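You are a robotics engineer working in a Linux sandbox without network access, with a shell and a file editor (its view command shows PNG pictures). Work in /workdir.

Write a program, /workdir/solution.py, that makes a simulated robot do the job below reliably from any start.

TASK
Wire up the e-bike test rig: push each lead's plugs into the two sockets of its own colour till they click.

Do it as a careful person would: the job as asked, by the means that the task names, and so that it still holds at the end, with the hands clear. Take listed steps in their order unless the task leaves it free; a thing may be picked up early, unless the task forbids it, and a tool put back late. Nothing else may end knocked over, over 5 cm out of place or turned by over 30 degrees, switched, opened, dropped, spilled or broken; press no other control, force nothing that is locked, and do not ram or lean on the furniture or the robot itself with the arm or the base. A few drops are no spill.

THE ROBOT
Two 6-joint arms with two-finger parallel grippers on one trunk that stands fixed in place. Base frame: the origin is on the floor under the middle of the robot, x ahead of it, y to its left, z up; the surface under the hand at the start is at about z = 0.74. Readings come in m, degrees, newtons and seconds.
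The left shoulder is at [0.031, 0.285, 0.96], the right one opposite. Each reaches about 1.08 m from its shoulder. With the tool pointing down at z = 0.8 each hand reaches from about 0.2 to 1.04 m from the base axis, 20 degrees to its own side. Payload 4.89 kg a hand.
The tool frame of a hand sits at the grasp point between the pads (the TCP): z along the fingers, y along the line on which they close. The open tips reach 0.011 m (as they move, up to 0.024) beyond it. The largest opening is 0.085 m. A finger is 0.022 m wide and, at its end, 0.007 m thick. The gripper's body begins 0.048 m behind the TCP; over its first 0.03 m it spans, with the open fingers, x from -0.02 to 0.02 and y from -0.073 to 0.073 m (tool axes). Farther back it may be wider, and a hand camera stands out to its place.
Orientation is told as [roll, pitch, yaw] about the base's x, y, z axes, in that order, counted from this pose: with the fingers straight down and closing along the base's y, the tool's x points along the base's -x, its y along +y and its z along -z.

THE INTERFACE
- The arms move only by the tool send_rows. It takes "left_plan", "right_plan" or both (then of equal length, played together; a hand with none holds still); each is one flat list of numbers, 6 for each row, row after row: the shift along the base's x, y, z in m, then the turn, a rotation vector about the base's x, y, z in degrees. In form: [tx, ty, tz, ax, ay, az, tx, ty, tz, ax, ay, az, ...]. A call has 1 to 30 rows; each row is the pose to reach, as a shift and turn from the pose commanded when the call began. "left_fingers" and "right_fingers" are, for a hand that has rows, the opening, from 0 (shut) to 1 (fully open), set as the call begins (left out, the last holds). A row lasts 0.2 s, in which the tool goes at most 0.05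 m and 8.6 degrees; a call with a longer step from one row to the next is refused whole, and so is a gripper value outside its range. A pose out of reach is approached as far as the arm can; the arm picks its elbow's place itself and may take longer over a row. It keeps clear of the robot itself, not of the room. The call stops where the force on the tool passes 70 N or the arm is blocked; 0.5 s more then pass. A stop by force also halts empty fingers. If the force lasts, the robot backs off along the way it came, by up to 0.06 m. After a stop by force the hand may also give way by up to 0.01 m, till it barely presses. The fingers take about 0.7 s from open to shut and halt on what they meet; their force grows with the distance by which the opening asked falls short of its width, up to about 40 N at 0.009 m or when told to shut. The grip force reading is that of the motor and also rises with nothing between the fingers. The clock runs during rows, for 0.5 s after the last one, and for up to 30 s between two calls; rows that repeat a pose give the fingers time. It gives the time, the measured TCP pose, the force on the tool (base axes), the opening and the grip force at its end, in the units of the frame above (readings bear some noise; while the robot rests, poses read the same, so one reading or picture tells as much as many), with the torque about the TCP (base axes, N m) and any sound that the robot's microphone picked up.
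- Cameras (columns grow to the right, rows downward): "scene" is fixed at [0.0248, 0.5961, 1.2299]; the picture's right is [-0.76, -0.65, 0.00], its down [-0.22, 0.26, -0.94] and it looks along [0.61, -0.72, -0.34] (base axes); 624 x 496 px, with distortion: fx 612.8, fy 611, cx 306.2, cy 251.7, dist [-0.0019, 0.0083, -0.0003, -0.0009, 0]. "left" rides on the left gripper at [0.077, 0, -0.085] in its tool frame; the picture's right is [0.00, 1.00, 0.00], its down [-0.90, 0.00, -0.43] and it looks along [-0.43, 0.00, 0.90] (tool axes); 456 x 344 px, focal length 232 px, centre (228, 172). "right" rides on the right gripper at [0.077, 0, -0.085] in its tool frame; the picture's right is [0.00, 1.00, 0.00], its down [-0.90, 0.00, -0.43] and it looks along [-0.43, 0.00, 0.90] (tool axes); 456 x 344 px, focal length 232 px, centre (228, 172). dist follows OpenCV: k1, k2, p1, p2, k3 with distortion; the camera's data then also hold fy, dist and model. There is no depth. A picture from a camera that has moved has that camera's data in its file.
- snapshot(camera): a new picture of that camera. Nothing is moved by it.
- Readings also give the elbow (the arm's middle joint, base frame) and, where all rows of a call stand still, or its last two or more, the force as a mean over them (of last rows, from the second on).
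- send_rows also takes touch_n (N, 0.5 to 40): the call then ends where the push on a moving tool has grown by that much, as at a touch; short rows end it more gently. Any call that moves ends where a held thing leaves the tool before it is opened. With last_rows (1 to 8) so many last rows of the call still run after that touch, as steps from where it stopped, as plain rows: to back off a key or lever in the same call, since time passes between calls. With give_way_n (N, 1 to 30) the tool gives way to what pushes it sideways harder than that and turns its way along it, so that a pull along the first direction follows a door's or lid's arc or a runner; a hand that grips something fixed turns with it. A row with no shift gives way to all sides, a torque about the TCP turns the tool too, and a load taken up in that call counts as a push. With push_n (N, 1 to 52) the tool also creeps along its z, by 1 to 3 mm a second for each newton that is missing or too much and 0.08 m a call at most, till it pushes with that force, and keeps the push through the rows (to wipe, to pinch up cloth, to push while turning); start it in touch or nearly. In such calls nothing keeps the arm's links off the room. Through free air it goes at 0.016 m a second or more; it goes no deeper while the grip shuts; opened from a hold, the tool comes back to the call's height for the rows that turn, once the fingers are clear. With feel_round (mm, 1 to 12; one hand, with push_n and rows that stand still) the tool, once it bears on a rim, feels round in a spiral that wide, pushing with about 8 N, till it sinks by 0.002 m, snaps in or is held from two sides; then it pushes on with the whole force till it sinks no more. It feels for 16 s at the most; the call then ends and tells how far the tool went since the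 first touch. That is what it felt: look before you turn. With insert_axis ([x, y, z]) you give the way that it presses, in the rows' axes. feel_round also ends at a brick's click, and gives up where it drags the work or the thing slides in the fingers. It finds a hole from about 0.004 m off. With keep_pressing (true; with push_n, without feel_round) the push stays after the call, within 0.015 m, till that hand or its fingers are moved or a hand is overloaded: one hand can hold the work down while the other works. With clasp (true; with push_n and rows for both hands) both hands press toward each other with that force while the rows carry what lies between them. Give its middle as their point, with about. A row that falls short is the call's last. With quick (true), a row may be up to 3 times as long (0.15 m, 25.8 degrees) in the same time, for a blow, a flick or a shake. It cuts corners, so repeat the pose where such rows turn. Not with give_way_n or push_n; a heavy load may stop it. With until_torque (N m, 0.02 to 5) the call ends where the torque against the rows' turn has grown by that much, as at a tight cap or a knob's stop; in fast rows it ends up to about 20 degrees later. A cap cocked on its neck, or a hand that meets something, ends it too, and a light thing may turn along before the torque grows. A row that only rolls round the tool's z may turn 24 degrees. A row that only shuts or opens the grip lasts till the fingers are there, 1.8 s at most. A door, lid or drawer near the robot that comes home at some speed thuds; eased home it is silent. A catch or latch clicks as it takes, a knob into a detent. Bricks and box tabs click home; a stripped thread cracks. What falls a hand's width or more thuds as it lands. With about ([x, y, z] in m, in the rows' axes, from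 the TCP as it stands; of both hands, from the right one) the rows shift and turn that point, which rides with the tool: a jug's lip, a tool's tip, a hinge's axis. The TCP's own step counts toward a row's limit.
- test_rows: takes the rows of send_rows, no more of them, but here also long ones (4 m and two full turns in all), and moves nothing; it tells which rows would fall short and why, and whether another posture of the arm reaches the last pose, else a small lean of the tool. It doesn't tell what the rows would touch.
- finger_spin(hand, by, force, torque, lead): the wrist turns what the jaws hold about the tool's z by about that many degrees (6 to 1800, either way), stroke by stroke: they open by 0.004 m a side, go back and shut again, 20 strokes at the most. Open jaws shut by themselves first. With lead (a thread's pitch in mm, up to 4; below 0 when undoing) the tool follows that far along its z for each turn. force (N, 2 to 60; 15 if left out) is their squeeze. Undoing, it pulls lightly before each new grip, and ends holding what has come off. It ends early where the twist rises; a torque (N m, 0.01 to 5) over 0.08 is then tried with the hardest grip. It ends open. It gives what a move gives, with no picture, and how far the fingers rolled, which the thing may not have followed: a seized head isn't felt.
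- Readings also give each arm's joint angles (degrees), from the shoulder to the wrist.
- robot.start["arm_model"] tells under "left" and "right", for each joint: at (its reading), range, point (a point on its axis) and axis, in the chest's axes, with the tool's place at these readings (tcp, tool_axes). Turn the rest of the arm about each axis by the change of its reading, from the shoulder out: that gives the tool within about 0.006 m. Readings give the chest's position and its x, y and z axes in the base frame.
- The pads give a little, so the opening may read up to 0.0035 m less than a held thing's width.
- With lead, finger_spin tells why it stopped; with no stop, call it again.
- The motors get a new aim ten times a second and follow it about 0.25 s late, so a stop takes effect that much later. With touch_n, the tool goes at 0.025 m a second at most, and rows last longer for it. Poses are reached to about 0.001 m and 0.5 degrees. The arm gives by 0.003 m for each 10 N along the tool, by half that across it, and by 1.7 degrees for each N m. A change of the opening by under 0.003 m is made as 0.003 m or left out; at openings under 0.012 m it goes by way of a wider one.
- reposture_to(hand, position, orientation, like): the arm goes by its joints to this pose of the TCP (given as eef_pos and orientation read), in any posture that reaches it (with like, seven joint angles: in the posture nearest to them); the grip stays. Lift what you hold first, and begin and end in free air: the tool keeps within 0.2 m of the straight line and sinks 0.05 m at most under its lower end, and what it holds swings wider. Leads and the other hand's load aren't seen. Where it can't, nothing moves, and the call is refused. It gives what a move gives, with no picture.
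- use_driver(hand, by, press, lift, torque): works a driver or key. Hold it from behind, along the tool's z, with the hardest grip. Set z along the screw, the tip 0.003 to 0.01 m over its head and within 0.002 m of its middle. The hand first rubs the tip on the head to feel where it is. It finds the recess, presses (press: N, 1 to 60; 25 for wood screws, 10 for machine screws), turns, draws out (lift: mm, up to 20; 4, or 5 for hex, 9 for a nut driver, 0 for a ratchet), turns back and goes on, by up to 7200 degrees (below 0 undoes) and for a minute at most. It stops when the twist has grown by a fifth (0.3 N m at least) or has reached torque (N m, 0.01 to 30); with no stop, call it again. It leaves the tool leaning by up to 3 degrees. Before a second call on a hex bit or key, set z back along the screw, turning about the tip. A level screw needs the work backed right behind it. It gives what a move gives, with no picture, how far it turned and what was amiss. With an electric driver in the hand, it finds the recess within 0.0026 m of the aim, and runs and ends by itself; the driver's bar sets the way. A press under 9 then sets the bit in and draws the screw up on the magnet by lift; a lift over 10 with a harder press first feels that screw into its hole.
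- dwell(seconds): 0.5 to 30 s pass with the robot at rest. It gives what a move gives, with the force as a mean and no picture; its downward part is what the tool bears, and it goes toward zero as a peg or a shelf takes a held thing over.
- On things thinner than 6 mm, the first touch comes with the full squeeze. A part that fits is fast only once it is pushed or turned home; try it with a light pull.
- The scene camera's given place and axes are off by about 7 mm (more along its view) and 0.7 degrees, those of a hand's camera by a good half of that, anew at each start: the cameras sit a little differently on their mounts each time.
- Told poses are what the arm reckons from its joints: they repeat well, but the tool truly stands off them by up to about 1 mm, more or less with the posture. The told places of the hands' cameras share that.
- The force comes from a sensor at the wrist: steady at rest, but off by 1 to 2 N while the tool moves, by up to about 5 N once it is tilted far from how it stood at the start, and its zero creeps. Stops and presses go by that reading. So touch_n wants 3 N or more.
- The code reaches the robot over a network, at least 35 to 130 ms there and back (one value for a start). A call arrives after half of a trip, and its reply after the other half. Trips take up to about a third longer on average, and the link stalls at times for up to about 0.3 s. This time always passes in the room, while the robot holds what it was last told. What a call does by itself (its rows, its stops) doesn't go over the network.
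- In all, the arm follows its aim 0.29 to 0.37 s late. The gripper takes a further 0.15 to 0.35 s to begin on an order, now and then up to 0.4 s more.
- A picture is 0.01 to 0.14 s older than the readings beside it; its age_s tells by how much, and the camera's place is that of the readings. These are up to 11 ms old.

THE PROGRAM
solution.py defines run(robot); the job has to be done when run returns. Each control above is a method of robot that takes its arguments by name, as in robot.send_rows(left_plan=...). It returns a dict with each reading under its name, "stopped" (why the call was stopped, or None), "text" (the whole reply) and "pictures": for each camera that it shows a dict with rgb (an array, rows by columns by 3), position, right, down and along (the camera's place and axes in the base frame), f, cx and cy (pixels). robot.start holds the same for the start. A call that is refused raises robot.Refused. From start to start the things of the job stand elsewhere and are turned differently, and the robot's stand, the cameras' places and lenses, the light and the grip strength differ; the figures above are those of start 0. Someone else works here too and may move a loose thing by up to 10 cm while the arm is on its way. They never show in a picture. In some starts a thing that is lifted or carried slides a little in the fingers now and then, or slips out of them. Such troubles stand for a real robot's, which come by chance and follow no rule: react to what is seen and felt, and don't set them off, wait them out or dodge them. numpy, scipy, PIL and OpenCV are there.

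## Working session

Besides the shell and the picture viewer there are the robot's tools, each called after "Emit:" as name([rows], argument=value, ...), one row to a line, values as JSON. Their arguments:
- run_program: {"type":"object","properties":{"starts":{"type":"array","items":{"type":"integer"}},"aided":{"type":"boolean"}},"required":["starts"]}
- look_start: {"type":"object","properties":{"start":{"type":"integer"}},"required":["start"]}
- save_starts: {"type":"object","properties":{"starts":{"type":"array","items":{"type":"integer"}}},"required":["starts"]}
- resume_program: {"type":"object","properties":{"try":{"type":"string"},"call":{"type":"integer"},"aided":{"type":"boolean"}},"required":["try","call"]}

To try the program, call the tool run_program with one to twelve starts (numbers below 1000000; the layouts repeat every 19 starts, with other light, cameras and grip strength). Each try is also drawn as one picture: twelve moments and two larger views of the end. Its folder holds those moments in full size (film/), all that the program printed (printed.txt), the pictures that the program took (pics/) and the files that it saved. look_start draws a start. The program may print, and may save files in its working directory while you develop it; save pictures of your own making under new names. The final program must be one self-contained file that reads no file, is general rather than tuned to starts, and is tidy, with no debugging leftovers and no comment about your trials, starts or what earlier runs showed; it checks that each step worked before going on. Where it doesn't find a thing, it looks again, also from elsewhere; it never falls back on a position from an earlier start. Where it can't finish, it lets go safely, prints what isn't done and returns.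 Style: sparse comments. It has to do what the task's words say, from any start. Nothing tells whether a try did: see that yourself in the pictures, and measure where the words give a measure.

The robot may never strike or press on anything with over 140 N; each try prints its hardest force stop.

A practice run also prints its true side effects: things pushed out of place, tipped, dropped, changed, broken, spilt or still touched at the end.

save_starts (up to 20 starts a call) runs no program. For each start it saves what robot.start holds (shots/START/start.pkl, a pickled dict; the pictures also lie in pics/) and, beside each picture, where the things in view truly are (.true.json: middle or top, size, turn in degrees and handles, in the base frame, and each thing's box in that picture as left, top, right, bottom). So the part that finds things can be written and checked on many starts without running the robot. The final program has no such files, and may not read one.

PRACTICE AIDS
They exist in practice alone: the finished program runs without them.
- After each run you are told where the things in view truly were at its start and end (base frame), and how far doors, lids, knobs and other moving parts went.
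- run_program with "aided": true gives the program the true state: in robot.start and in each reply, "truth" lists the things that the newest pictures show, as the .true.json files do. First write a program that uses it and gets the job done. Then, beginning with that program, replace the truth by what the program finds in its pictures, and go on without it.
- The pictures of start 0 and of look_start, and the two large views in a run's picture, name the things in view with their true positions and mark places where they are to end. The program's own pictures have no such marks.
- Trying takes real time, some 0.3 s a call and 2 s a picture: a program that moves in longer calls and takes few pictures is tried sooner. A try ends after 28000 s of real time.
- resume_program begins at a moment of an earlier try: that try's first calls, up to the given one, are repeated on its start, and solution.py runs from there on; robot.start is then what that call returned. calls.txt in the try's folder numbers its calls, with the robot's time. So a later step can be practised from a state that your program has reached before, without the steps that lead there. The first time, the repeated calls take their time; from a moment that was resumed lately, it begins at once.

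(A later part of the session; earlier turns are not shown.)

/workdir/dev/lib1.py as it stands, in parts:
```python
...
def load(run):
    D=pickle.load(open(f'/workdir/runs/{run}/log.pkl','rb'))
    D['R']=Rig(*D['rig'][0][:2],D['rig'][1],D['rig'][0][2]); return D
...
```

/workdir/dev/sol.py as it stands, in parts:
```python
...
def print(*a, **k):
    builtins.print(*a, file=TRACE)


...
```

Emit:
run_program(starts=[39,40,41,42,43,44,45,46,47,48,49,50])

```text
start 39: the program ran to its end; ended at 683 s after 369 calls; force stops 0; side effects: none; picture: runs/020_start39/film.png
truly, at the start (base frame, m): red lead middle [0.8, 0.1, 0.743]; red plug middle [0.854, 0.019, 0.746], turned -159.0 degrees; red plug middle [0.815, 0.004, 0.746], turned -159.0 degrees; purple lead middle [0.689, 0.187, 0.743]; purple plug middle [0.7, 0.09, 0.751], turned 177.0 degrees; purple plug middle [0.67, 0.094, 0.747], turned -180.0 degrees; green lead middle [0.54, 0.09, 0.743]; green plug middle [0.533, -0.007, 0.746], turned 164.0 degrees; green plug middle [0.493, 0.005, 0.746], turned 164.0 degrees; blue lead middle [0.682, 0.095, 0.743]; blue plug middle [0.664, 0.0, 0.746], turned 155.0 degrees; blue plug middle [0.624, 0.016, 0.746], turned 156.0 degrees; white lead middle [0.448, 0.156, 0.743]; white plug middle [0.438, 0.059, 0.746], turned 161.0 degrees; white plug middle [0.398, 0.072, 0.746], turned 161.0 degrees; yellow lead middle [0.291, 0.174, 0.743]
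truly, at the end (base frame, m): red lead middle [0.765, 0.037, 0.767]; red plug middle [0.87, -0.039, 0.78], turned -179.0 degrees; red plug middle [0.66, -0.039, 0.78], turned 180.0 degrees; purple lead middle [0.714, 0.045, 0.768]; purple plug middle [0.8, -0.039, 0.78], turned -180.0 degrees; purple plug middle [0.628, -0.038, 0.781], turned 179.0 degrees; green lead middle [0.647, 0.046, 0.77]; green plug middle [0.73, -0.039, 0.78], turned -179.0 degrees; green plug middle [0.564, -0.039, 0.78], turned -179.0 degrees; blue lead middle [0.514, 0.046, 0.764]; blue plug middle [0.596, -0.039, 0.78], turned -179.0 degrees; blue plug middle [0.431, -0.039, 0.78], turned 178.0 degrees; white lead middle [0.446, 0.044, 0.763]; white plug middle [0.532, -0.039, 0.78], turned -180.0 degrees; white plug middle [0.36, -0.039, 0.78], turned 180.0 degrees; yellow lead middle [0.395, 0.038, 0.773]
#84 call 369 t683 real 1668 seated 12
All twelve plugs have clicked home.

start 40: the program ran to its end; ended at 583 s after 337 calls; force stops 0; side effects: none; picture: runs/020_start40/film.png
truly, at the start (base frame, m): red lead middle [0.865, 0.087, 0.743]; red plug middle [0.846, -0.009, 0.746], turned 156.0 degrees; red plug middle [0.808, 0.008, 0.746], turned 156.0 degrees; purple lead middle [0.706, 0.066, 0.743]; purple plug middle [0.732, -0.028, 0.746], turned -177.0 degrees; purple plug middle [0.69, -0.029, 0.746], turned -177.0 degrees; green lead middle [0.528, 0.101, 0.743]; green plug middle [0.542, 0.005, 0.746], turned 176.0 degrees; green plug middle [0.5, 0.008, 0.746], turned 176.0 degrees; blue lead middle [0.63, 0.09, 0.743]; blue plug middle [0.623, -0.007, 0.746], turned 163.0 degrees; blue plug middle [0.582, 0.005, 0.746], turned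 163.0 degrees; white lead middle [0.39, 0.076, 0.743]; white plug middle [0.422, -0.013, 0.746], turned -168.0 degrees; white plug middle [0.381, -0.022, 0.746], turned -168.0 degrees; yellow lead middle [0.304, 0.18, 0.743]
truly, at the end (base frame, m): red lead middle [0.759, 0.036, 0.771]; red plug middle [0.87, -0.039, 0.78], turned -179.0 degrees; red plug middle [0.66, -0.039, 0.78], turned -180.0 degrees; purple lead middle [0.721, 0.041, 0.764]; purple plug middle [0.8, -0.039, 0.78], turned 180.0 degrees; purple plug middle [0.629, -0.039, 0.78], turned 178.0 degrees; green lead middle [0.648, 0.046, 0.772]; green plug middle [0.73, -0.039, 0.78], turned -180.0 degrees; green plug middle [0.564, -0.039, 0.78], turned 180.0 degrees; blue lead middle [0.513, 0.046, 0.766]; blue plug middle [0.596, -0.039, 0.78], turned -179.0 degrees; blue plug middle [0.43, -0.039, 0.78], turned 179.0 degrees; white lead middle [0.448, 0.044, 0.766]; white plug middle [0.532, -0.039, 0.78], turned -180.0 degrees; white plug middle [0.36, -0.039, 0.78], turned 179.0 degrees; yellow lead middle [0.396, 0.038, 0.773]
#78 call 337 t582 real 1378 seated 12
All twelve plugs have clicked home.

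start 41: the program ran to its end; ended at 695 s after 376 calls; force stops 0; side effects: none; picture: runs/020_start41/film.png
truly, at the start (base frame, m): red lead middle [0.764, 0.398, 0.743]; red plug middle [0.846, 0.346, 0.746], turned -135.0 degrees; red plug middle [0.816, 0.316, 0.746], turned -135.0 degrees; purple lead middle [0.681, 0.349, 0.743]; purple plug middle [0.73, 0.265, 0.746], turned -162.0 degrees; purple plug middle [0.69, 0.253, 0.746], turned -162.0 degrees; green lead middle [0.574, 0.103, 0.743]; green plug middle [0.664, 0.067, 0.746], turned -124.0 degrees; green plug middle [0.64, 0.032, 0.746], turned -124.0 degrees; blue lead middle [0.64, 0.199, 0.743]; blue plug middle [0.723, 0.149, 0.746], turned -134.0 degrees; blue plug middle [0.694, 0.119, 0.746], turned -134.0 degrees; white lead middle [0.448, 0.008, 0.743]; white plug middle [0.54, -0.022, 0.746], turned -121.0 degrees; white plug middle [0.519, -0.059, 0.746], turned -121.0 degrees; yellow lead middle [0.389, -0.076, 0.743]
truly, at the end (base frame, m): red lead middle [0.762, 0.25, 0.771]; red plug middle [0.89, 0.27, 0.779], turned -135.0 degrees; red plug middle [0.742, 0.121, 0.78], turned -136.0 degrees; purple lead middle [0.72, 0.219, 0.768]; purple plug middle [0.84, 0.22, 0.78], turned -135.0 degrees; purple plug middle [0.719, 0.099, 0.78], turned -135.0 degrees; green lead middle [0.673, 0.172, 0.764]; green plug middle [0.791, 0.17, 0.78], turned -134.0 degrees; green plug middle [0.674, 0.054, 0.78], turned -136.0 degrees; blue lead middle [0.578, 0.078, 0.771]; blue plug middle [0.696, 0.076, 0.78], turned -135.0 degrees; blue plug middle [0.579, -0.041, 0.78], turned -136.0 degrees; white lead middle [0.528, 0.019, 0.765]; white plug middle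 [0.651, 0.03, 0.78], turned -134.0 degrees; white plug middle [0.529, -0.091, 0.78], turned -135.0 degrees; yellow lead middle [0.506, -0.008, 0.77]
#84 call 376 t695 real 1629 seated 12
All twelve plugs have clicked home.

start 42: the program ran to its end; ended at 861 s after 463 calls; force stops 0; side effects: none; picture: runs/020_start42/film.png
truly, at the start (base frame, m): red lead middle [0.827, 0.069, 0.743]; red plug middle [0.889, -0.006, 0.746], turned -153.0 degrees; red plug middle [0.852, -0.025, 0.746], turned -153.0 degrees; purple lead middle [0.704, 0.175, 0.743]; purple plug middle [0.741, 0.082, 0.746], turned -172.0 degrees; purple plug middle [0.683, 0.079, 0.747], turned -179.0 degrees; green lead middle [0.465, 0.1, 0.743]; green plug middle [0.521, 0.021, 0.746], turned -157.0 degrees; green plug middle [0.482, 0.004, 0.746], turned -157.0 degrees; blue lead middle [0.688, 0.071, 0.743]; blue plug middle [0.659, -0.022, 0.746], turned 150.0 degrees; blue plug middle [0.623, -0.001, 0.746], turned 150.0 degrees; white lead middle [0.387, 0.14, 0.743]; white plug middle [0.43, 0.053, 0.746], turned -166.0 degrees; white plug middle [0.39, 0.043, 0.746], turned -166.0 degrees; yellow lead middle [0.295, 0.139, 0.743]
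truly, at the end (base frame, m): red lead middle [0.765, 0.037, 0.768]; red plug middle [0.87, -0.039, 0.779], turned -180.0 degrees; red plug middle [0.66, -0.039, 0.78], turned 180.0 degrees; purple lead middle [0.713, 0.044, 0.764]; purple plug middle [0.8, -0.039, 0.78], turned -180.0 degrees; purple plug middle [0.628, -0.039, 0.78], turned 180.0 degrees; green lead middle [0.647, 0.046, 0.77]; green plug middle [0.73, -0.039, 0.779], turned -179.0 degrees; green plug middle [0.564, -0.039, 0.78], turned 180.0 degrees; blue lead middle [0.513, 0.045, 0.764]; blue plug middle [0.596, -0.039, 0.78], turned -180.0 degrees; blue plug middle [0.43, -0.039, 0.78], turned 180.0 degrees; white lead middle [0.453, 0.042, 0.768]; white plug middle [0.532, -0.039, 0.78], turned -180.0 degrees; white plug middle [0.36, -0.039, 0.78], turned 180.0 degrees; yellow lead middle [0.394, 0.037, 0.772]
#88 call 463 t861 real 1960 seated 12
All twelve plugs have clicked home.

start 43: the program ran to its end; ended at 623 s after 347 calls; force stops 0; side effects: none; picture: runs/020_start43/film.png
truly, at the start (base frame, m): red lead middle [0.85, 0.176, 0.743]; red plug middle [0.873, 0.082, 0.746], turned -179.0 degrees; red plug middle [0.831, 0.081, 0.746], turned -179.0 degrees; purple lead middle [0.801, 0.072, 0.743]; purple plug middle [0.816, -0.026, 0.746], turned 169.0 degrees; purple plug middle [0.774, -0.018, 0.746], turned 169.0 degrees; green lead middle [0.501, 0.118, 0.743]; green plug middle [0.518, 0.023, 0.746], turned 178.0 degrees; green plug middle [0.476, 0.024, 0.746], turned 178.0 degrees; blue lead middle [0.677, 0.076, 0.743]; blue plug middle [0.644, -0.015, 0.746], turned 147.0 degrees; blue plug middle [0.609, 0.007, 0.746], turned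 147.0 degrees; white lead middle [0.43, 0.086, 0.743]; white plug middle [0.444, -0.01, 0.746], turned 176.0 degrees; white plug middle [0.402, -0.007, 0.746], turned 176.0 degrees; yellow lead middle [0.276, 0.081, 0.743]
truly, at the end (base frame, m): red lead middle [0.765, 0.037, 0.771]; red plug middle [0.87, -0.039, 0.78], turned -179.0 degrees; red plug middle [0.66, -0.039, 0.78], turned 179.0 degrees; purple lead middle [0.712, 0.045, 0.766]; purple plug middle [0.8, -0.039, 0.78], turned -179.0 degrees; purple plug middle [0.629, -0.038, 0.779], turned 178.0 degrees; green lead middle [0.65, 0.045, 0.763]; green plug middle [0.73, -0.039, 0.78], turned -179.0 degrees; green plug middle [0.564, -0.039, 0.78], turned 179.0 degrees; blue lead middle [0.515, 0.046, 0.768]; blue plug middle [0.596, -0.039, 0.78], turned 179.0 degrees; blue plug middle [0.43, -0.039, 0.78], turned 180.0 degrees; white lead middle [0.437, 0.039, 0.764]; white plug middle [0.532, -0.039, 0.78], turned -180.0 degrees; white plug middle [0.36, -0.039, 0.78], turned 180.0 degrees; yellow lead middle [0.401, 0.037, 0.769]
#78 call 347 t622 real 1506 seated 12
All twelve plugs have clicked home.

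start 44: the program ran to its end; ended at 588 s after 326 calls; force stops 0; side effects: none; picture: runs/020_start44/film.png
truly, at the start (base frame, m): red lead middle [0.806, 0.309, 0.743]; red plug middle [0.864, 0.231, 0.746], turned -156.0 degrees; red plug middle [0.825, 0.214, 0.746], turned -156.0 degrees; purple lead middle [0.704, 0.201, 0.743]; purple plug middle [0.797, 0.171, 0.746], turned -121.0 degrees; purple plug middle [0.775, 0.135, 0.746], turned -121.0 degrees; green lead middle [0.555, 0.076, 0.743]; green plug middle [0.638, 0.026, 0.746], turned -133.0 degrees; green plug middle [0.61, -0.005, 0.746], turned -133.0 degrees; blue lead middle [0.627, 0.175, 0.743]; blue plug middle [0.711, 0.126, 0.746], turned -132.0 degrees; blue plug middle [0.683, 0.095, 0.746], turned -132.0 degrees; white lead middle [0.428, -0.023, 0.746]; white plug middle [0.527, -0.021, 0.747], turned -102.0 degrees; white plug middle [0.513, -0.072, 0.747], turned -106.0 degrees; yellow lead middle [0.464, -0.066, 0.743]
truly, at the end (base frame, m): red lead middle [0.759, 0.174, 0.769]; red plug middle [0.89, 0.199, 0.78], turned -134.0 degrees; red plug middle [0.742, 0.05, 0.78], turned -135.0 degrees; purple lead middle [0.73, 0.15, 0.763]; purple plug middle [0.841, 0.149, 0.78], turned -135.0 degrees; purple plug middle [0.719, 0.028, 0.78], turned -136.0 degrees; green lead middle [0.672, 0.101, 0.769]; green plug middle [0.791, 0.1, 0.78], turned -135.0 degrees; green plug middle [0.674, -0.017, 0.78], turned -135.0 degrees; blue lead middle [0.578, 0.007, 0.765]; blue plug middle [0.696, 0.005, 0.779], turned -135.0 degrees; blue plug middle [0.579, -0.112, 0.78], turned -136.0 degrees; white lead middle [0.533, -0.041, 0.764]; white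 plug middle [0.65, -0.04, 0.78], turned -133.0 degrees; white plug middle [0.53, -0.161, 0.78], turned -138.0 degrees; yellow lead middle [0.5, -0.083, 0.771]
#78 call 326 t588 real 1388 seated 12
All twelve plugs have clicked home.

start 45: the program ran to its end; ended at 620 s after 339 calls; force stops 0; side effects: none; picture: runs/020_start45/film.png
truly, at the start (base frame, m): red lead middle [0.826, 0.308, 0.743]; red plug middle [0.89, 0.235, 0.746], turned -152.0 degrees; red plug middle [0.853, 0.215, 0.746], turned -152.0 degrees; purple lead middle [0.712, 0.248, 0.743]; purple plug middle [0.797, 0.201, 0.746], turned -131.0 degrees; purple plug middle [0.769, 0.17, 0.746], turned -131.0 degrees; green lead middle [0.594, 0.094, 0.743]; green plug middle [0.675, 0.042, 0.746], turned -135.0 degrees; green plug middle [0.646, 0.012, 0.746], turned -135.0 degrees; blue lead middle [0.662, 0.146, 0.743]; blue plug middle [0.756, 0.121, 0.746], turned -118.0 degrees; blue plug middle [0.737, 0.084, 0.746], turned -118.0 degrees; white lead middle [0.492, 0.074, 0.743]; white plug middle [0.549, -0.004, 0.746], turned -156.0 degrees; white plug middle [0.511, -0.021, 0.746], turned -156.0 degrees; yellow lead middle [0.437, -0.007, 0.743]
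truly, at the end (base frame, m): red lead middle [0.794, 0.209, 0.771]; red plug middle [0.925, 0.234, 0.78], turned -134.0 degrees; red plug middle [0.777, 0.086, 0.78], turned -135.0 degrees; purple lead middle [0.765, 0.186, 0.765]; purple plug middle [0.876, 0.185, 0.78], turned -135.0 degrees; purple plug middle [0.754, 0.063, 0.78], turned -135.0 degrees; green lead middle [0.708, 0.137, 0.771]; green plug middle [0.826, 0.135, 0.78], turned -135.0 degrees; green plug middle [0.709, 0.018, 0.78], turned -135.0 degrees; blue lead middle [0.613, 0.042, 0.765]; blue plug middle [0.731, 0.04, 0.78], turned -134.0 degrees; blue plug middle [0.614, -0.077, 0.78], turned -136.0 degrees; white lead middle [0.567, -0.007, 0.764]; white plug middle [0.686, -0.005, 0.78], turned -135.0 degrees; white plug middle [0.565, -0.126, 0.78], turned -136.0 degrees; yellow lead middle [0.536, -0.048, 0.77]
#78 call 339 t620 real 1478 seated 12
All twelve plugs have clicked home.

start 46: the program ran to its end; ended at 600 s after 343 calls; force stops 0; side effects: none; picture: runs/020_start46/film.png
truly, at the start (base frame, m): red lead middle [0.896, 0.258, 0.742]; red plug middle [0.899, 0.16, 0.746], turned 169.0 degrees; red plug middle [0.858, 0.168, 0.746], turned 169.0 degrees; purple lead middle [0.749, 0.138, 0.743]; purple plug middle [0.808, 0.061, 0.746], turned -155.0 degrees; purple plug middle [0.77, 0.043, 0.746], turned -155.0 degrees; green lead middle [0.577, 0.181, 0.743]; green plug middle [0.619, 0.093, 0.746], turned -167.0 degrees; green plug middle [0.578, 0.084, 0.746], turned -167.0 degrees; blue lead middle [0.667, 0.197, 0.743]; blue plug middle [0.711, 0.11, 0.746], turned -166.0 degrees; blue plug middle [0.671, 0.099, 0.746],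 turned -166.0 degrees; white lead middle [0.473, 0.123, 0.743]; white plug middle [0.529, 0.044, 0.746], turned -157.0 degrees; white plug middle [0.491, 0.027, 0.746], turned -157.0 degrees; yellow lead middle [0.377, 0.257, 0.742]
truly, at the end (base frame, m): red lead middle [0.81, 0.087, 0.771]; red plug middle [0.92, 0.011, 0.78], turned -179.0 degrees; red plug middle [0.71, 0.011, 0.78], turned 180.0 degrees; purple lead middle [0.773, 0.09, 0.765]; purple plug middle [0.85, 0.011, 0.78], turned -180.0 degrees; purple plug middle [0.678, 0.011, 0.78], turned 179.0 degrees; green lead middle [0.697, 0.096, 0.77]; green plug middle [0.78, 0.011, 0.78], turned -179.0 degrees; green plug middle [0.614, 0.011, 0.78], turned 180.0 degrees; blue lead middle [0.564, 0.097, 0.771]; blue plug middle [0.646, 0.011, 0.78], turned 180.0 degrees; blue plug middle [0.48, 0.011, 0.78], turned 180.0 degrees; white lead middle [0.495, 0.094, 0.763]; white plug middle [0.582, 0.011, 0.779], turned -179.0 degrees; white plug middle [0.41, 0.011, 0.78], turned 179.0 degrees; yellow lead middle [0.445, 0.087, 0.768]
#78 call 343 t600 real 1391 seated 12
All twelve plugs have clicked home.

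start 47: the program ran to its end; ended at 618 s after 332 calls; force stops 0; side effects: none; picture: runs/020_start47/film.png
truly, at the start (base frame, m): red lead middle [0.791, 0.226, 0.743]; red plug middle [0.88, 0.187, 0.746], turned -126.0 degrees; red plug middle [0.855, 0.153, 0.746], turned -126.0 degrees; purple lead middle [0.713, 0.201, 0.743]; purple plug middle [0.773, 0.125, 0.746], turned -154.0 degrees; purple plug middle [0.735, 0.107, 0.746], turned -154.0 degrees; green lead middle [0.555, 0.023, 0.743]; green plug middle [0.636, -0.031, 0.746], turned -136.0 degrees; green plug middle [0.606, -0.06, 0.746], turned -136.0 degrees; blue lead middle [0.632, 0.101, 0.743]; blue plug middle [0.697, 0.029, 0.746], turned -150.0 degrees; blue plug middle [0.661, 0.009, 0.746], turned -150.0 degrees; white lead middle [0.51, -0.05, 0.743]; white plug middle [0.574, -0.123, 0.746], turned -151.0 degrees; white plug middle [0.538, -0.143, 0.746], turned -151.0 degrees; yellow lead middle [0.345, -0.05, 0.741]
truly, at the end (base frame, m): red lead middle [0.798, 0.144, 0.769]; red plug middle [0.925, 0.163, 0.78], turned -134.0 degrees; red plug middle [0.777, 0.015, 0.78], turned -136.0 degrees; purple lead middle [0.756, 0.112, 0.765]; purple plug middle [0.876, 0.114, 0.78], turned -134.0 degrees; purple plug middle [0.754, -0.007, 0.78], turned -135.0 degrees; green lead middle [0.708, 0.066, 0.77]; green plug middle [0.826, 0.065, 0.78], turned -135.0 degrees; green plug middle [0.709, -0.053, 0.78], turned -135.0 degrees; blue lead middle [0.613, -0.029, 0.768]; blue plug middle [0.732, -0.03, 0.78], turned -135.0 degrees; blue plug middle [0.614, -0.147, 0.78], turned -135.0 degrees; white lead middle [0.564, -0.087, 0.765]; white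 plug middle [0.686, -0.076, 0.78], turned -134.0 degrees; white plug middle [0.565, -0.197, 0.78], turned -135.0 degrees; yellow lead middle [0.541, -0.115, 0.77]
#78 call 332 t618 real 1464 seated 12
All twelve plugs have clicked home.

start 48: the program ran to its end; ended at 577 s after 334 calls; force stops 0; side effects: none; picture: runs/020_start48/film.png
truly, at the start (base frame, m): red lead middle [0.851, 0.235, 0.743]; red plug middle [0.903, 0.153, 0.746], turned -160.0 degrees; red plug middle [0.864, 0.139, 0.746], turned -160.0 degrees; purple lead middle [0.768, 0.164, 0.745]; purple plug middle [0.799, 0.071, 0.746], turned -172.0 degrees; purple plug middle [0.755, 0.069, 0.747], turned -176.0 degrees; green lead middle [0.544, 0.189, 0.743]; green plug middle [0.614, 0.122, 0.746], turned -146.0 degrees; green plug middle [0.579, 0.099, 0.746], turned -146.0 degrees; blue lead middle [0.739, 0.145, 0.743]; blue plug middle [0.71, 0.05, 0.746], turned 150.0 degrees; blue plug middle [0.67, 0.078, 0.746], turned 150.0 degrees; white lead middle [0.443, 0.141, 0.743]; white plug middle [0.46, 0.049, 0.746], turned -175.0 degrees; white plug middle [0.418, 0.045, 0.746], turned -175.0 degrees; yellow lead middle [0.345, 0.206, 0.743]
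truly, at the end (base frame, m): red lead middle [0.816, 0.087, 0.769]; red plug middle [0.92, 0.011, 0.78], turned -179.0 degrees; red plug middle [0.71, 0.011, 0.78], turned 179.0 degrees; purple lead middle [0.764, 0.095, 0.765]; purple plug middle [0.85, 0.011, 0.78], turned -179.0 degrees; purple plug middle [0.678, 0.011, 0.78], turned 179.0 degrees; green lead middle [0.697, 0.096, 0.77]; green plug middle [0.78, 0.011, 0.78], turned -179.0 degrees; green plug middle [0.614, 0.011, 0.78], turned -180.0 degrees; blue lead middle [0.563, 0.096, 0.765]; blue plug middle [0.646, 0.011, 0.78], turned -180.0 degrees; blue plug middle [0.48, 0.011, 0.78], turned 179.0 degrees; white lead middle [0.5, 0.093, 0.764]; white plug middle [0.582, 0.011, 0.78], turned 180.0 degrees; white plug middle [0.41, 0.011, 0.78], turned 179.0 degrees; yellow lead middle [0.446, 0.087, 0.771]
#78 call 334 t577 real 1325 seated 12
All twelve plugs have clicked home.

start 49: the program ran to its end; ended at 904 s after 514 calls; force stops 2, the hardest at 92 N; side effects: none; picture: runs/020_start49/film.png
truly, at the start (base frame, m): red lead middle [0.876, 0.094, 0.743]; red plug middle [0.875, -0.004, 0.746], turned 167.0 degrees; red plug middle [0.834, 0.006, 0.746], turned 167.0 degrees; purple lead middle [0.743, 0.133, 0.743]; purple plug middle [0.746, 0.036, 0.746], turned 169.0 degrees; purple plug middle [0.705, 0.044, 0.746], turned 169.0 degrees; green lead middle [0.509, 0.126, 0.744]; green plug middle [0.56, 0.046, 0.746], turned -162.0 degrees; green plug middle [0.521, 0.027, 0.747], turned -164.0 degrees; blue lead middle [0.643, 0.087, 0.743]; blue plug middle [0.657, -0.009, 0.746], turned 176.0 degrees; blue plug middle [0.615, -0.006, 0.746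], turned 176.0 degrees; white lead middle [0.471, 0.12, 0.745]; white plug middle [0.441, 0.025, 0.746], turned 152.0 degrees; white plug middle [0.401, 0.052, 0.746], turned 147.0 degrees; yellow lead middle [0.282, 0.168, 0.743]
truly, at the end (base frame, m): red lead middle [0.765, 0.037, 0.767]; red plug middle [0.87, -0.038, 0.779], turned -179.0 degrees; red plug middle [0.66, -0.039, 0.78], turned 179.0 degrees; purple lead middle [0.712, 0.044, 0.763]; purple plug middle [0.8, -0.039, 0.78], turned 180.0 degrees; purple plug middle [0.628, -0.039, 0.78], turned 180.0 degrees; green lead middle [0.645, 0.046, 0.772]; green plug middle [0.73, -0.039, 0.78], turned -179.0 degrees; green plug middle [0.564, -0.039, 0.78], turned 180.0 degrees; blue lead middle [0.508, 0.046, 0.771]; blue plug middle [0.596, -0.039, 0.78], turned 180.0 degrees; blue plug middle [0.43, -0.038, 0.779], turned -180.0 degrees; white lead middle [0.446, 0.044, 0.766]; white plug middle [0.532, -0.039, 0.78], turned 180.0 degrees; white plug middle [0.36, -0.039, 0.78], turned 180.0 degrees; yellow lead middle [0.395, 0.037, 0.77]
#105 call 514 t904 real 2056 seated 12
All twelve plugs have clicked home.

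start 50: the program ran to its end; ended at 816 s after 453 calls; force stops 0; side effects: none; picture: runs/020_start50/film.png
truly, at the start (base frame, m): red lead middle [0.803, 0.312, 0.743]; red plug middle [0.889, 0.267, 0.746], turned -130.0 degrees; red plug middle [0.862, 0.235, 0.746], turned -130.0 degrees; purple lead middle [0.67, 0.283, 0.744]; purple plug middle [0.753, 0.235, 0.746], turned -133.0 degrees; purple plug middle [0.727, 0.204, 0.747], turned -133.0 degrees; green lead middle [0.535, 0.067, 0.743]; green plug middle [0.632, 0.062, 0.746], turned -106.0 degrees; green plug middle [0.62, 0.021, 0.746], turned -106.0 degrees; blue lead middle [0.717, 0.195, 0.743]; blue plug middle [0.794, 0.135, 0.746], turned -141.0 degrees; blue plug middle [0.761, 0.108, 0.746], turned -140.0 degrees; white lead middle [0.484, -0.02, 0.743]; white plug middle [0.573, -0.059, 0.746], turned -126.0 degrees; white plug middle [0.548, -0.093, 0.746], turned -126.0 degrees; yellow lead middle [0.371, -0.018, 0.743]
truly, at the end (base frame, m): red lead middle [0.8, 0.215, 0.769]; red plug middle [0.925, 0.234, 0.78], turned -135.0 degrees; red plug middle [0.777, 0.086, 0.78], turned -135.0 degrees; purple lead middle [0.756, 0.183, 0.767]; purple plug middle [0.876, 0.185, 0.78], turned -135.0 degrees; purple plug middle [0.754, 0.063, 0.78], turned -135.0 degrees; green lead middle [0.708, 0.136, 0.767]; green plug middle [0.826, 0.135, 0.78], turned -135.0 degrees; green plug middle [0.709, 0.018, 0.78], turned -135.0 degrees; blue lead middle [0.615, 0.045, 0.77]; blue plug middle [0.732, 0.04, 0.78], turned -135.0 degrees; blue plug middle [0.614, -0.077, 0.78], turned -135.0 degrees; white lead middle [0.567, -0.008, 0.764]; white plug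 middle [0.686, -0.005, 0.78], turned -135.0 degrees; white plug middle [0.565, -0.126, 0.78], turned -135.0 degrees; yellow lead middle [0.537, -0.048, 0.768]
#88 call 453 t816 real 1847 seated 12
All twelve plugs have clicked home.
```

```bash
cd /workdir/dev; python odd.py '020_start*' | cut -c1-700
```

```text
===== 020_start39
#48 n 8; pur(-27,103,9 26/-4 0.63) to 220; body 13.8 plan 5.2 lean 15 open 19 low 1.3 cost 13.8; shift to [ 44 138] turn 29 lift 36 grip at [-51 152 11] r2 face 25 lean 30 open 11 low 3.8 cost 3.6; !! t435 touch F [1.0, 1.6, 1.1]
#66 n 10; gre(-50,48,7 -11/0 0.90) to 150; body 12.5 b plan 9.5 lean 35 open 25 entry [-28 8] exit [-20 10] cost 4.5; shift to [ 34 108] turn 25 lift 48 grip at [-21 152 2] r2 face -16 lean 0 open 17 exit [-70 -30] cost 5.5
===== 020_start40
#60 n 10; gre(-38,60,6 -4/0 0.95) to 150; body 10.7 b plan 7.0 lean 15 open 19 entry [-12 8] exit [-0 10] cost 2.7; shift to [ 35 100] turn 25 lift 28 grip at [-28 156 2] r2 face -8 lean 0 open 17 exit [-50 50] cost 4.9
===== 020_start41
#60 n 10; blu(45,48,7 1/-1 0.97) to -150; body 12.7 g plan 8.8 lean 35 open 25 entry [-24 -12] exit [-20 -10] cost 4.7; shift to [-26 107] turn -25 lift 48 grip at [ 40 162 2] r2 face 3 lean 0 open 17 exit [-80 20] cost 5.8
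#72 n 11; blu(9,102,6 63/-5 0.90) to 16; body 2.3 lean 15 open 25 entry [-12 4] exit [-30 0] cost 2.3; push | 23.1 25N; push | 20.7 12N | 20.4 23N | 18.7 26N | 16.6 29N | 15.0 31N | 11.1 31N; again 16 width 0.0; again 16 width 0.0
#78 n 11 LOST {0.016}; blu(20,40,15 41/-31 0.95) to 16; body 0.2 lean 15 open 19 low 7.0 cost 0.2; push | 21.0 18N | 16.4 16N snap | 16.3 22N
===== 020_start42
#48 n 8; gre(-60,76,7 23/-2 0.91) to 150; body 8.2 b plan 6.3 lean 15 open 19 cost 0.2; shift to [ -4 149] turn 29 lift 43 grip at [-92 160 2] r2 face 18 lean 0 open 17 exit [-0 10] cost 3.8
#60 n 9; whi(-121,75,7 45/0 0.87) to -48; body 14.6 by plan 7.7 lean 15 open 19 low 2.3 entry [20 -4] exit [ 20 -10] cost 14.6; shift to [-170 160] turn 38 lift 31 grip at [-200 158 2] r2 face 48 lean 0 open 17 exit [-60 30] cost 5.6; !! t525 touch F [0.7, -4.7, 0.7]; bring failed at [-0.222 0.213 0.039] w 4.2; !! t532 touch F [0.2, -4.0, -1.2]; !! t537 touch F [0.9, -4.3, -0.5]
===== 020_start43
#60 n 10; blu(22,51,7 -32/0 0.98) to -150; body 10.2 g plan 9.1 lean 25 open 19 entry [ 4 -0] cost 2.2; shift to [-37 106] turn -29 lift 60 grip at [ 86 153 2] r2 face -30 lean 0 open 11 entry [-8 -4] exit [ -0 -10] cost 6.5
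===== 020_start44
#60 n 10; gre(-11,72,6 2/-1 0.93) to 150; body 10.7 b plan 4.9 lean 15 open 19 entry [12 -8] exit [ 10 -10] cost 2.7; shift to [ 39 103] turn 18 lift 24 grip at [-11 138 2] r2 face -1 lean 15 open 11 exit [-20 30] cost 3.5; short 0.1 width 2.7
===== 020_start45
#60 n 10; gre(-23,58,8 1/-2 0.91) to 150; body 8.2 b plan 6.4 lean 15 open 19 cost 0.2; shift to [ 37 103] turn 21 lift 28 grip at [-19 148 2] r2 face -5 lean 15 open 17 exit [-0 50] cost 4.5
===== 020_start46
#60 n 10; blu(41,104,7 14/-1 0.97) to -150; body 10.3 g plan 4.2 lean 15 open 19 entry [8 8] exit [10 10] cost 2.3; shift to [-25 119] turn -21 lift 21 grip at [ 28 151 2] r2 face 15 lean 15 open 17 exit [-40 -30] cost 2.8
===== 020_start47
===== 020_start48
#60 n 10; gre(-37,113,6 23/-2 0.83) to 150; body 23.4 b plan 3.7 lean 25 open 19 entry [ 12 -12] exit [ 10 -10] cost 15.4; shift to [ 9 132] turn 18 lift 23 grip at [-60 169 2] r2 face 21 lean 0 open 17 exit [-10 30] cost 2.9
===== 020_start49
#18 n 3 MISSING ['yellow']
#59 n 9; blu(27,93,7 63/0 0.96) to 16; body 11.7 plan 4.9 SKEW23 lean 15 open 29 cost 11.7; shift to [ 10 140] turn 16 lift 26 grip at [-42 130 2] r2 face 59 lean 15 open 11 cost 3.6
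#71 n 10; gre(-6,96,6 65/-2 0.66) to 150; body 25.7 b plan 19.0 lean 15 open 19 entry [20 20] exit [20 20] cost 17.7; shift to [ 27 169] turn 29 lift 44 grip at [-46 112 2] r2 face 70 lean 15 open 17 entry [-20 8] exit [-30 0] cost 10.4; !! t551 touch F [-2.6, -3.3, -0.5]; bring failed at [-0.054 0.145 0.07 ] w 3.2; !! t564 stopped in row 6 (left hand): the force on the tool passed its limit at 75 N (the readings are from after the stop); the commanded pose is now the mea F [4.8, -10; !! t565 stopped in row 4 (left hand): the force on the tool passed its limit at 92 N (the readings are from after the stop); the commanded pose is now the mea F [-1.0, 0.
#77 n 10; gre(-36,111,7 62/0 0.76) to 150; body 28.4 b plan 8.1 lean 15 open 19 entry [-24 -8] exit [-10 -10] cost 16.9; shift to [ -8 164] turn 21 lift 32 grip at [-149 151 2] r2 face 82 lean 30 open 11 exit [-0 40] cost 6.4; short 0.2 width 2.3
#83 n 10; gre(-10,141,7 72/0 0.95) to 150; body 7.9 b plan 6.7 lean 15 open 19 low 2.5 cost 1.9; shift to [-29 179] turn 11 lift 29 grip at [-110 160 2] r2 face 85 lean 30 open 17 exit [-0 20] cost 4.8
===== 020_start50
#36 n 6; blu(84,43,6 -5/0 0.97) to -150; body 8.0 g plan 8.6 lean 15 open 25 cost 0.0; shift to [56 60] turn -11 lift 14 grip at [84 43 6] r6 face -5 lean 0 open 25 cost 5.0
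#60 n 9; blu(97,31,7 59/0 0.98) to 16; body inf None plan 8.5 grip None; shift to [-40 120] turn 9 lift 53 grip at [61 54 2] r2 face 56 lean 15 open 17 entry [ 8 -8] exit [-0 10] cost 5.4; !! t503 touch F [-1.0, 0.1, 0.2]; not taken, short 3.2
```

```bash
cd /workdir/dev && grep -A16 '^#71' /workdir/runs/020_start49/trace.txt | cut -c1-260; grep -A12 '^#72' /workdir/runs/020_start41/trace.txt | cut -c1-300;  grep -A12 '^#60' /workdir/runs/020_start42/trace.txt | cut -c1-300; cat logmont.py loc.py; python - <<'E'
import pickle
D=pickle.load(open('/workdir/runs/020_start49/log.pkl','rb'))
for i,e in enumerate(D['log'][70:82],70): print(i,e['tag'],e['call'],e['t'])
E
awk '$2>538 && $2<572' /workdir/runs/020_start49/calls.txt
```

```text
#71 call 303 t522 real 1237 seated 10
   gre(-6,96,6 65/-2 0.66) to 150 [g17 g12]
   body 25.7 b plan 19.0 grip at [-6. 96.  6.] r6 face 65 lean 15 open 19 low 0.6 entry [20. 20.] exit [20. 20.] cost 17.7
   shift to [ 27. 169.] turn 29 lift 44 grip at [-46. 112.   2.] r2 face 70 lean 15 open 17 low 0.6 entry [-20.   8.] exit [-30.   0.] cost 10.4
   short 0.2 width 3.2
   !! t551 touch F [-2.6, -3.3, -0.5]
   bring failed at [-0.054  0.145  0.07 ] w 3.2
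   !! t564 stopped in row 6 (left hand): the force on the tool passed its limit at 75 N (the readings are from after the stop); the commanded pose is now the mea F [4.8, -10.9, -8.6]
   !! t565 stopped in row 4 (left hand): the force on the tool passed its limit at 92 N (the readings are from after the stop); the commanded pose is now the mea F [-1.0, 0.0, 0.8]
#77 call 325 t569 real 1398 seated 10
   gre(-36,111,7 62/0 0.76) to 150 [g16 g14]
   body 28.4 b plan 8.1 grip at [-36. 111.   7.] r6 face 62 lean 15 open 19 low 0.6 entry [-24.  -8.] exit [-10. -10.] cost 16.9
   shift to [ -8. 164.] turn 21 lift 32 grip at [-149.  151.    2.] r2 face 82 lean 30 open 11 low 0.6 entry None exit [-0. 40.] cost 6.4
   short 0.2 width 2.3
#83 call 346 t614 real 1497 seated 10
   gre(-10,141,7 72/0 0.95) to 150 [g12 g11]
   body 7.9 b plan 6.7 grip at [-10. 141.   7.] r6 face 72 lean 15 open 19 low 2.5 entry None exit [-0.  0.] cost 1.9
#72 call 306 t568 real 1344 seated 11
   blu(9,102,6 63/-5 0.90) to 16 [b-3]
   body 2.3  grip at [  9. 102.   6.] r6 face 63 lean 15 open 25 low 0.6 entry [-12.   4.] exit [-30.   0.] cost 2.3
   short 0.2 width 12.2
   pre held [-0.7 -0.  22. ] aside 0.2 up 0
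   push | 23.1 25N 
   !! t613 stopped in row 2 (left hand): it sank and bears again, or is held from two sides; the commanded pose is now the measured one F [-1.6, 1.7, 0.7]
   feel [ 0.165 20.882 -7.163]  [-0.7, -18.4, -45.4]: of: [140.0, -200.0] the left tool went since the first touch: [0.003, -0.0013, -0.003] chest position: [0.0001, 0.0001, 0.9601] chest axes: [[1.0, -0.0001, 0.0001], [0.0001, 1.0, 0.0], [-0.0001, 0.0, 1.0]] stopped in row 2 (left hand): it sank an
   push | 20.7 12N  | 20.4 23N  | 18.7 26N  | 16.6 29N  | 15.0 31N  | 11.1 31N 
   again 16 width 0.0
   again 16 width 0.0
#78 call 352 t657 real 1555 seated 11 LOST {0.016}
   blu(20,40,15 41/-31 0.95) to 16 [b-1]
#60 call 272 t499 real 1189 seated 9
   whi(-121,75,7 45/0 0.87) to -48 [g11 g8 w1]
   body 14.6 by plan 7.7 grip at [-121.   75.    7.] r6 face 45 lean 15 open 19 low 2.3 entry [20. -4.] exit [ 20. -10.] cost 14.6
   shift to [-170.  160.] turn 38 lift 31 grip at [-200.  158.    2.] r2 face 48 lean 0 open 17 low 0.6 entry None exit [-60.  30.] cost 5.6
   short -0.4 width 4.2
   !! t525 touch F [0.7, -4.7, 0.7]
   bring failed at [-0.222  0.213  0.039] w 4.2
   !! t532 touch F [0.2, -4.0, -1.2]
   !! t537 touch F [0.9, -4.3, -0.5]
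#66 call 294 t552 real 1333 seated 9
   whi(-158,130,7 61/0 0.89) to -48 [g11 g7 w1]
   body 3.1 y grip at [-158.  130.    7.] r6 face 61 lean 15 open 19 low 0.6 entry [-0. 12.] exit [-0. 20.] cost 3.1
   short -0.3 width 12.5
import sys,pickle,re
from PIL import Image, ImageDraw
out,cols,sc=sys.argv[1],int(sys.argv[2]),float(sys.argv[3]); ims=[]
for a in sys.argv[4:]:
    run,pat=a.split(':')
    for i,e in enumerate(pickle.load(open(f'/workdir/runs/{run}/log.pkl','rb'))['log']):
        if 'pic' in e and re.search(pat,f"#{i}# {e['tag']}"):
            im=Image.fromarray(e['pic']['rgb']); im=im.resize((int(im.width*sc),int(im.height*sc)),Image.LANCZOS)
            ImageDraw.Draw(im).text((3,im.height-12),f"{run} #{i} {e['tag']}",fill=(255,255,0)); ims.append(im)
w=max(i.width for i in ims); h=max(i.height for i in ims)
W=Image.new('RGB',(w*cols,h*((len(ims)+cols-1)//cols)))
for k,im in enumerate(ims): W.paste(im,(w*(k%cols),h*(k//cols)))
W.save('/workdir/view/'+out+'.png'); print(len(ims))
from lib1 import *
ims=[]
for a in sys.argv[1:]:
    run,ii=a.split(':'); D=load(run)
    for i in ii.split(','):
        sc,p=hovered(D,int(i)); t=time.time(); g=body_grip(sc,p); txt='body %s'%grip_text(sc.rig,g); goal=None
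        tg=float(re.search(r'#%d call.*\n.* to (-?\d+)'%(int(i)-4),open(f'../runs/{run}/trace.txt').read()).group(1))/1e3; ao=sc.arcs_over(p,g) if g else []; txt+=' to %.0f over %s'%(tg*1e3,ao)
        if not g or g.cost>=BLOCKED or sc.caught(p,g,tg):
            pl=plan_shift(sc,p,tg,[],[])
            if pl: _,g,goal=pl; goal=goal[1:]; txt+='\nshift %.1f lift %.0f %s'%(pl[0],goal[2]*1e3,grip_text(sc.rig,g))
        im=local_draw(sc,p,g,goal); txt=txt.replace(' entry','\n   entry')
        ImageDraw.Draw(im).text((3,3),f"{run} #{i} {p.colour} h {D['R'].local(p.centre)[2]*1e3:.1f} p {np.degrees(p.pitch):.0f} {time.time()-t:.1f}s\n"+txt,fill=(255,255,255)); ims.append(im)
stack(ims,'a',4)
70 pre 289 505.6
71 survey 297 515.8
72 survey 299 517.7
73 survey 301 520.0
74 survey 303 521.9
75 hover 305 528.2
76 snag 313 551.0
77 survey 319 563.6
78 survey 321 565.0
79 survey 323 567.5
80 survey 325 569.3
81 hover 327 575.3
307 539.2 s send_rows
308 540.9 s send_rows
309 542.5 s send_rows
310 543.5 s send_rows
311 545.3 s send_rows
312 551.0 s send_rows
313 551.0 s snapshot
314 554.5 s send_rows
315 555.8 s send_rows
316 557.2 s send_rows
317 561.0 s send_rows
318 563.6 s send_rows
319 563.7 s snapshot
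320 565.0 s send_rows
321 565.0 s snapshot
322 567.5 s send_rows
323 567.5 s snapshot
324 569.3 s send_rows
325 569.5 s snapshot
```

```bash
cd /workdir/dev && python logmont.py a 3 1.1 '020_start49:#(73|75|76|77|78|79)#'
```

```text
6
```

View /workdir/view/a.png

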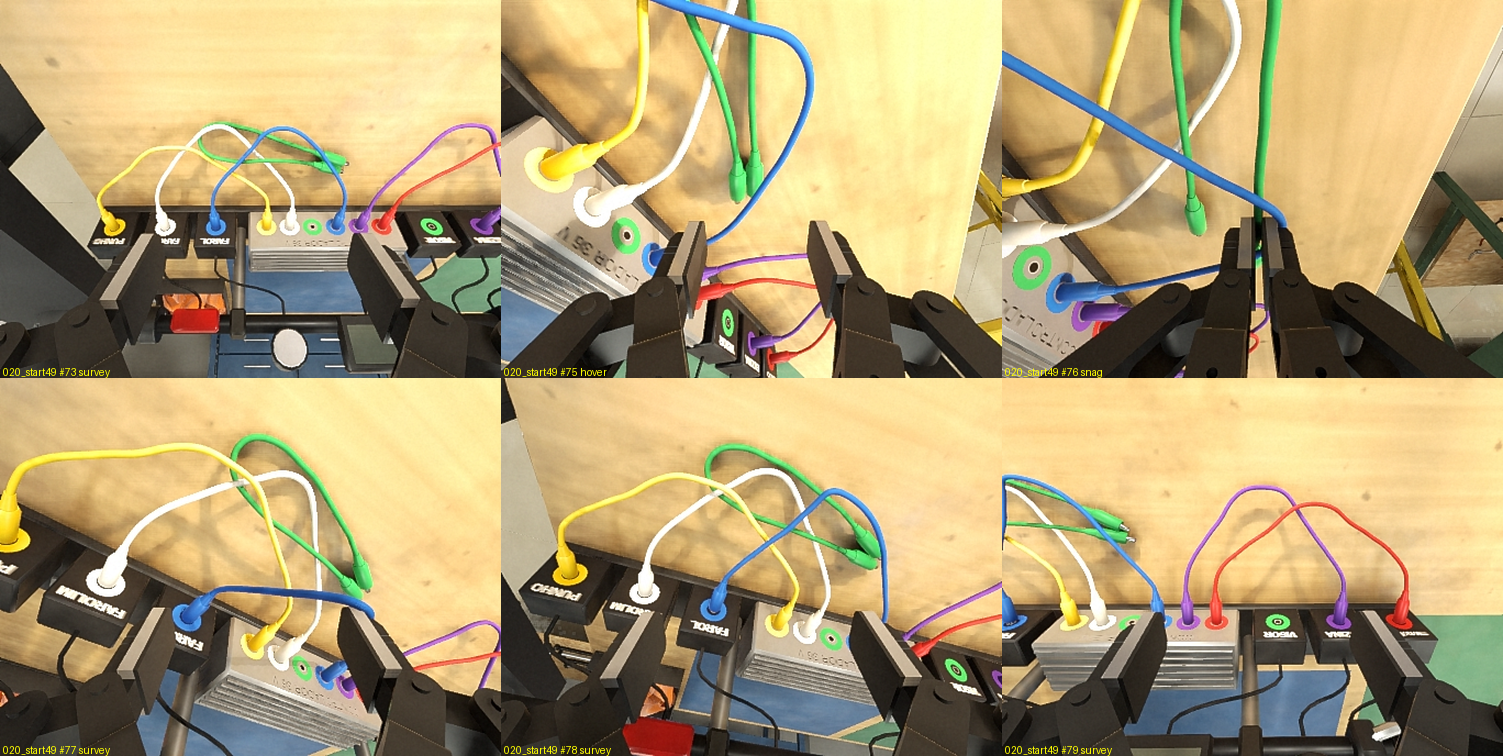

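```bash
cd /workdir/dev && cat t_pre.py; python - <<'E'
import pickle
D=pickle.load(open('/workdir/runs/020_start41/log.pkl','rb'))
print([(i,e['tag'],e.get('colour')) for i,e in enumerate(D['log']) if e['tag']=='pre'])
E
```

```text
from lib1 import *
import collections
ims=[]
for a in sys.argv[1:]:
    run,ii=a.split(':'); D=load(run)
    for i in ii.split(','):
        e=D['log'][int(i)]; look=mklook(D,int(i)); rig=D['R']; v=look.view; pose=np.r_[e['p']+e['R']@e['held'],rig.inward,0]
        im=Image.fromarray(e['pic']['rgb']).crop((190,130,266,270)).resize((76*4,140*4),Image.LANCZOS); dr=ImageDraw.Draw(im)
        s=min(D['places'].values(),key=lambda s:abs(s-rig.local(pose[:3])[0]))
        ring=rig.at(s+0.0072*np.cos(np.arange(16)*np.pi/8),0,0.04+0.0072*np.sin(np.arange(16)*np.pi/8))
        for u,w in np.concatenate([v.project(outline(pose[None],v.position,0))[0],v.project(ring)]): dr.ellipse(((u+.5-190)*4-1,(w+.5-130)*4-1,(u+.5-190)*4+1,(w+.5-130)*4+1),fill=(255,0,255))
        dr.text((2,2),f"{run} {i}",fill=(0,0,0)); ims.append(im)
stack(ims,'a',7)
[(5, 'pre', 'green'), (11, 'pre', 'green'), (17, 'pre', 'yellow'), (23, 'pre', 'yellow'), (29, 'pre', 'white'), (35, 'pre', 'white'), (41, 'pre', 'purple'), (47, 'pre', 'purple'), (53, 'pre', 'red'), (59, 'pre', 'red'), (71, 'pre', 'blue'), (77, 'pre', 'blue'), (83, 'pre', 'blue')]
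```

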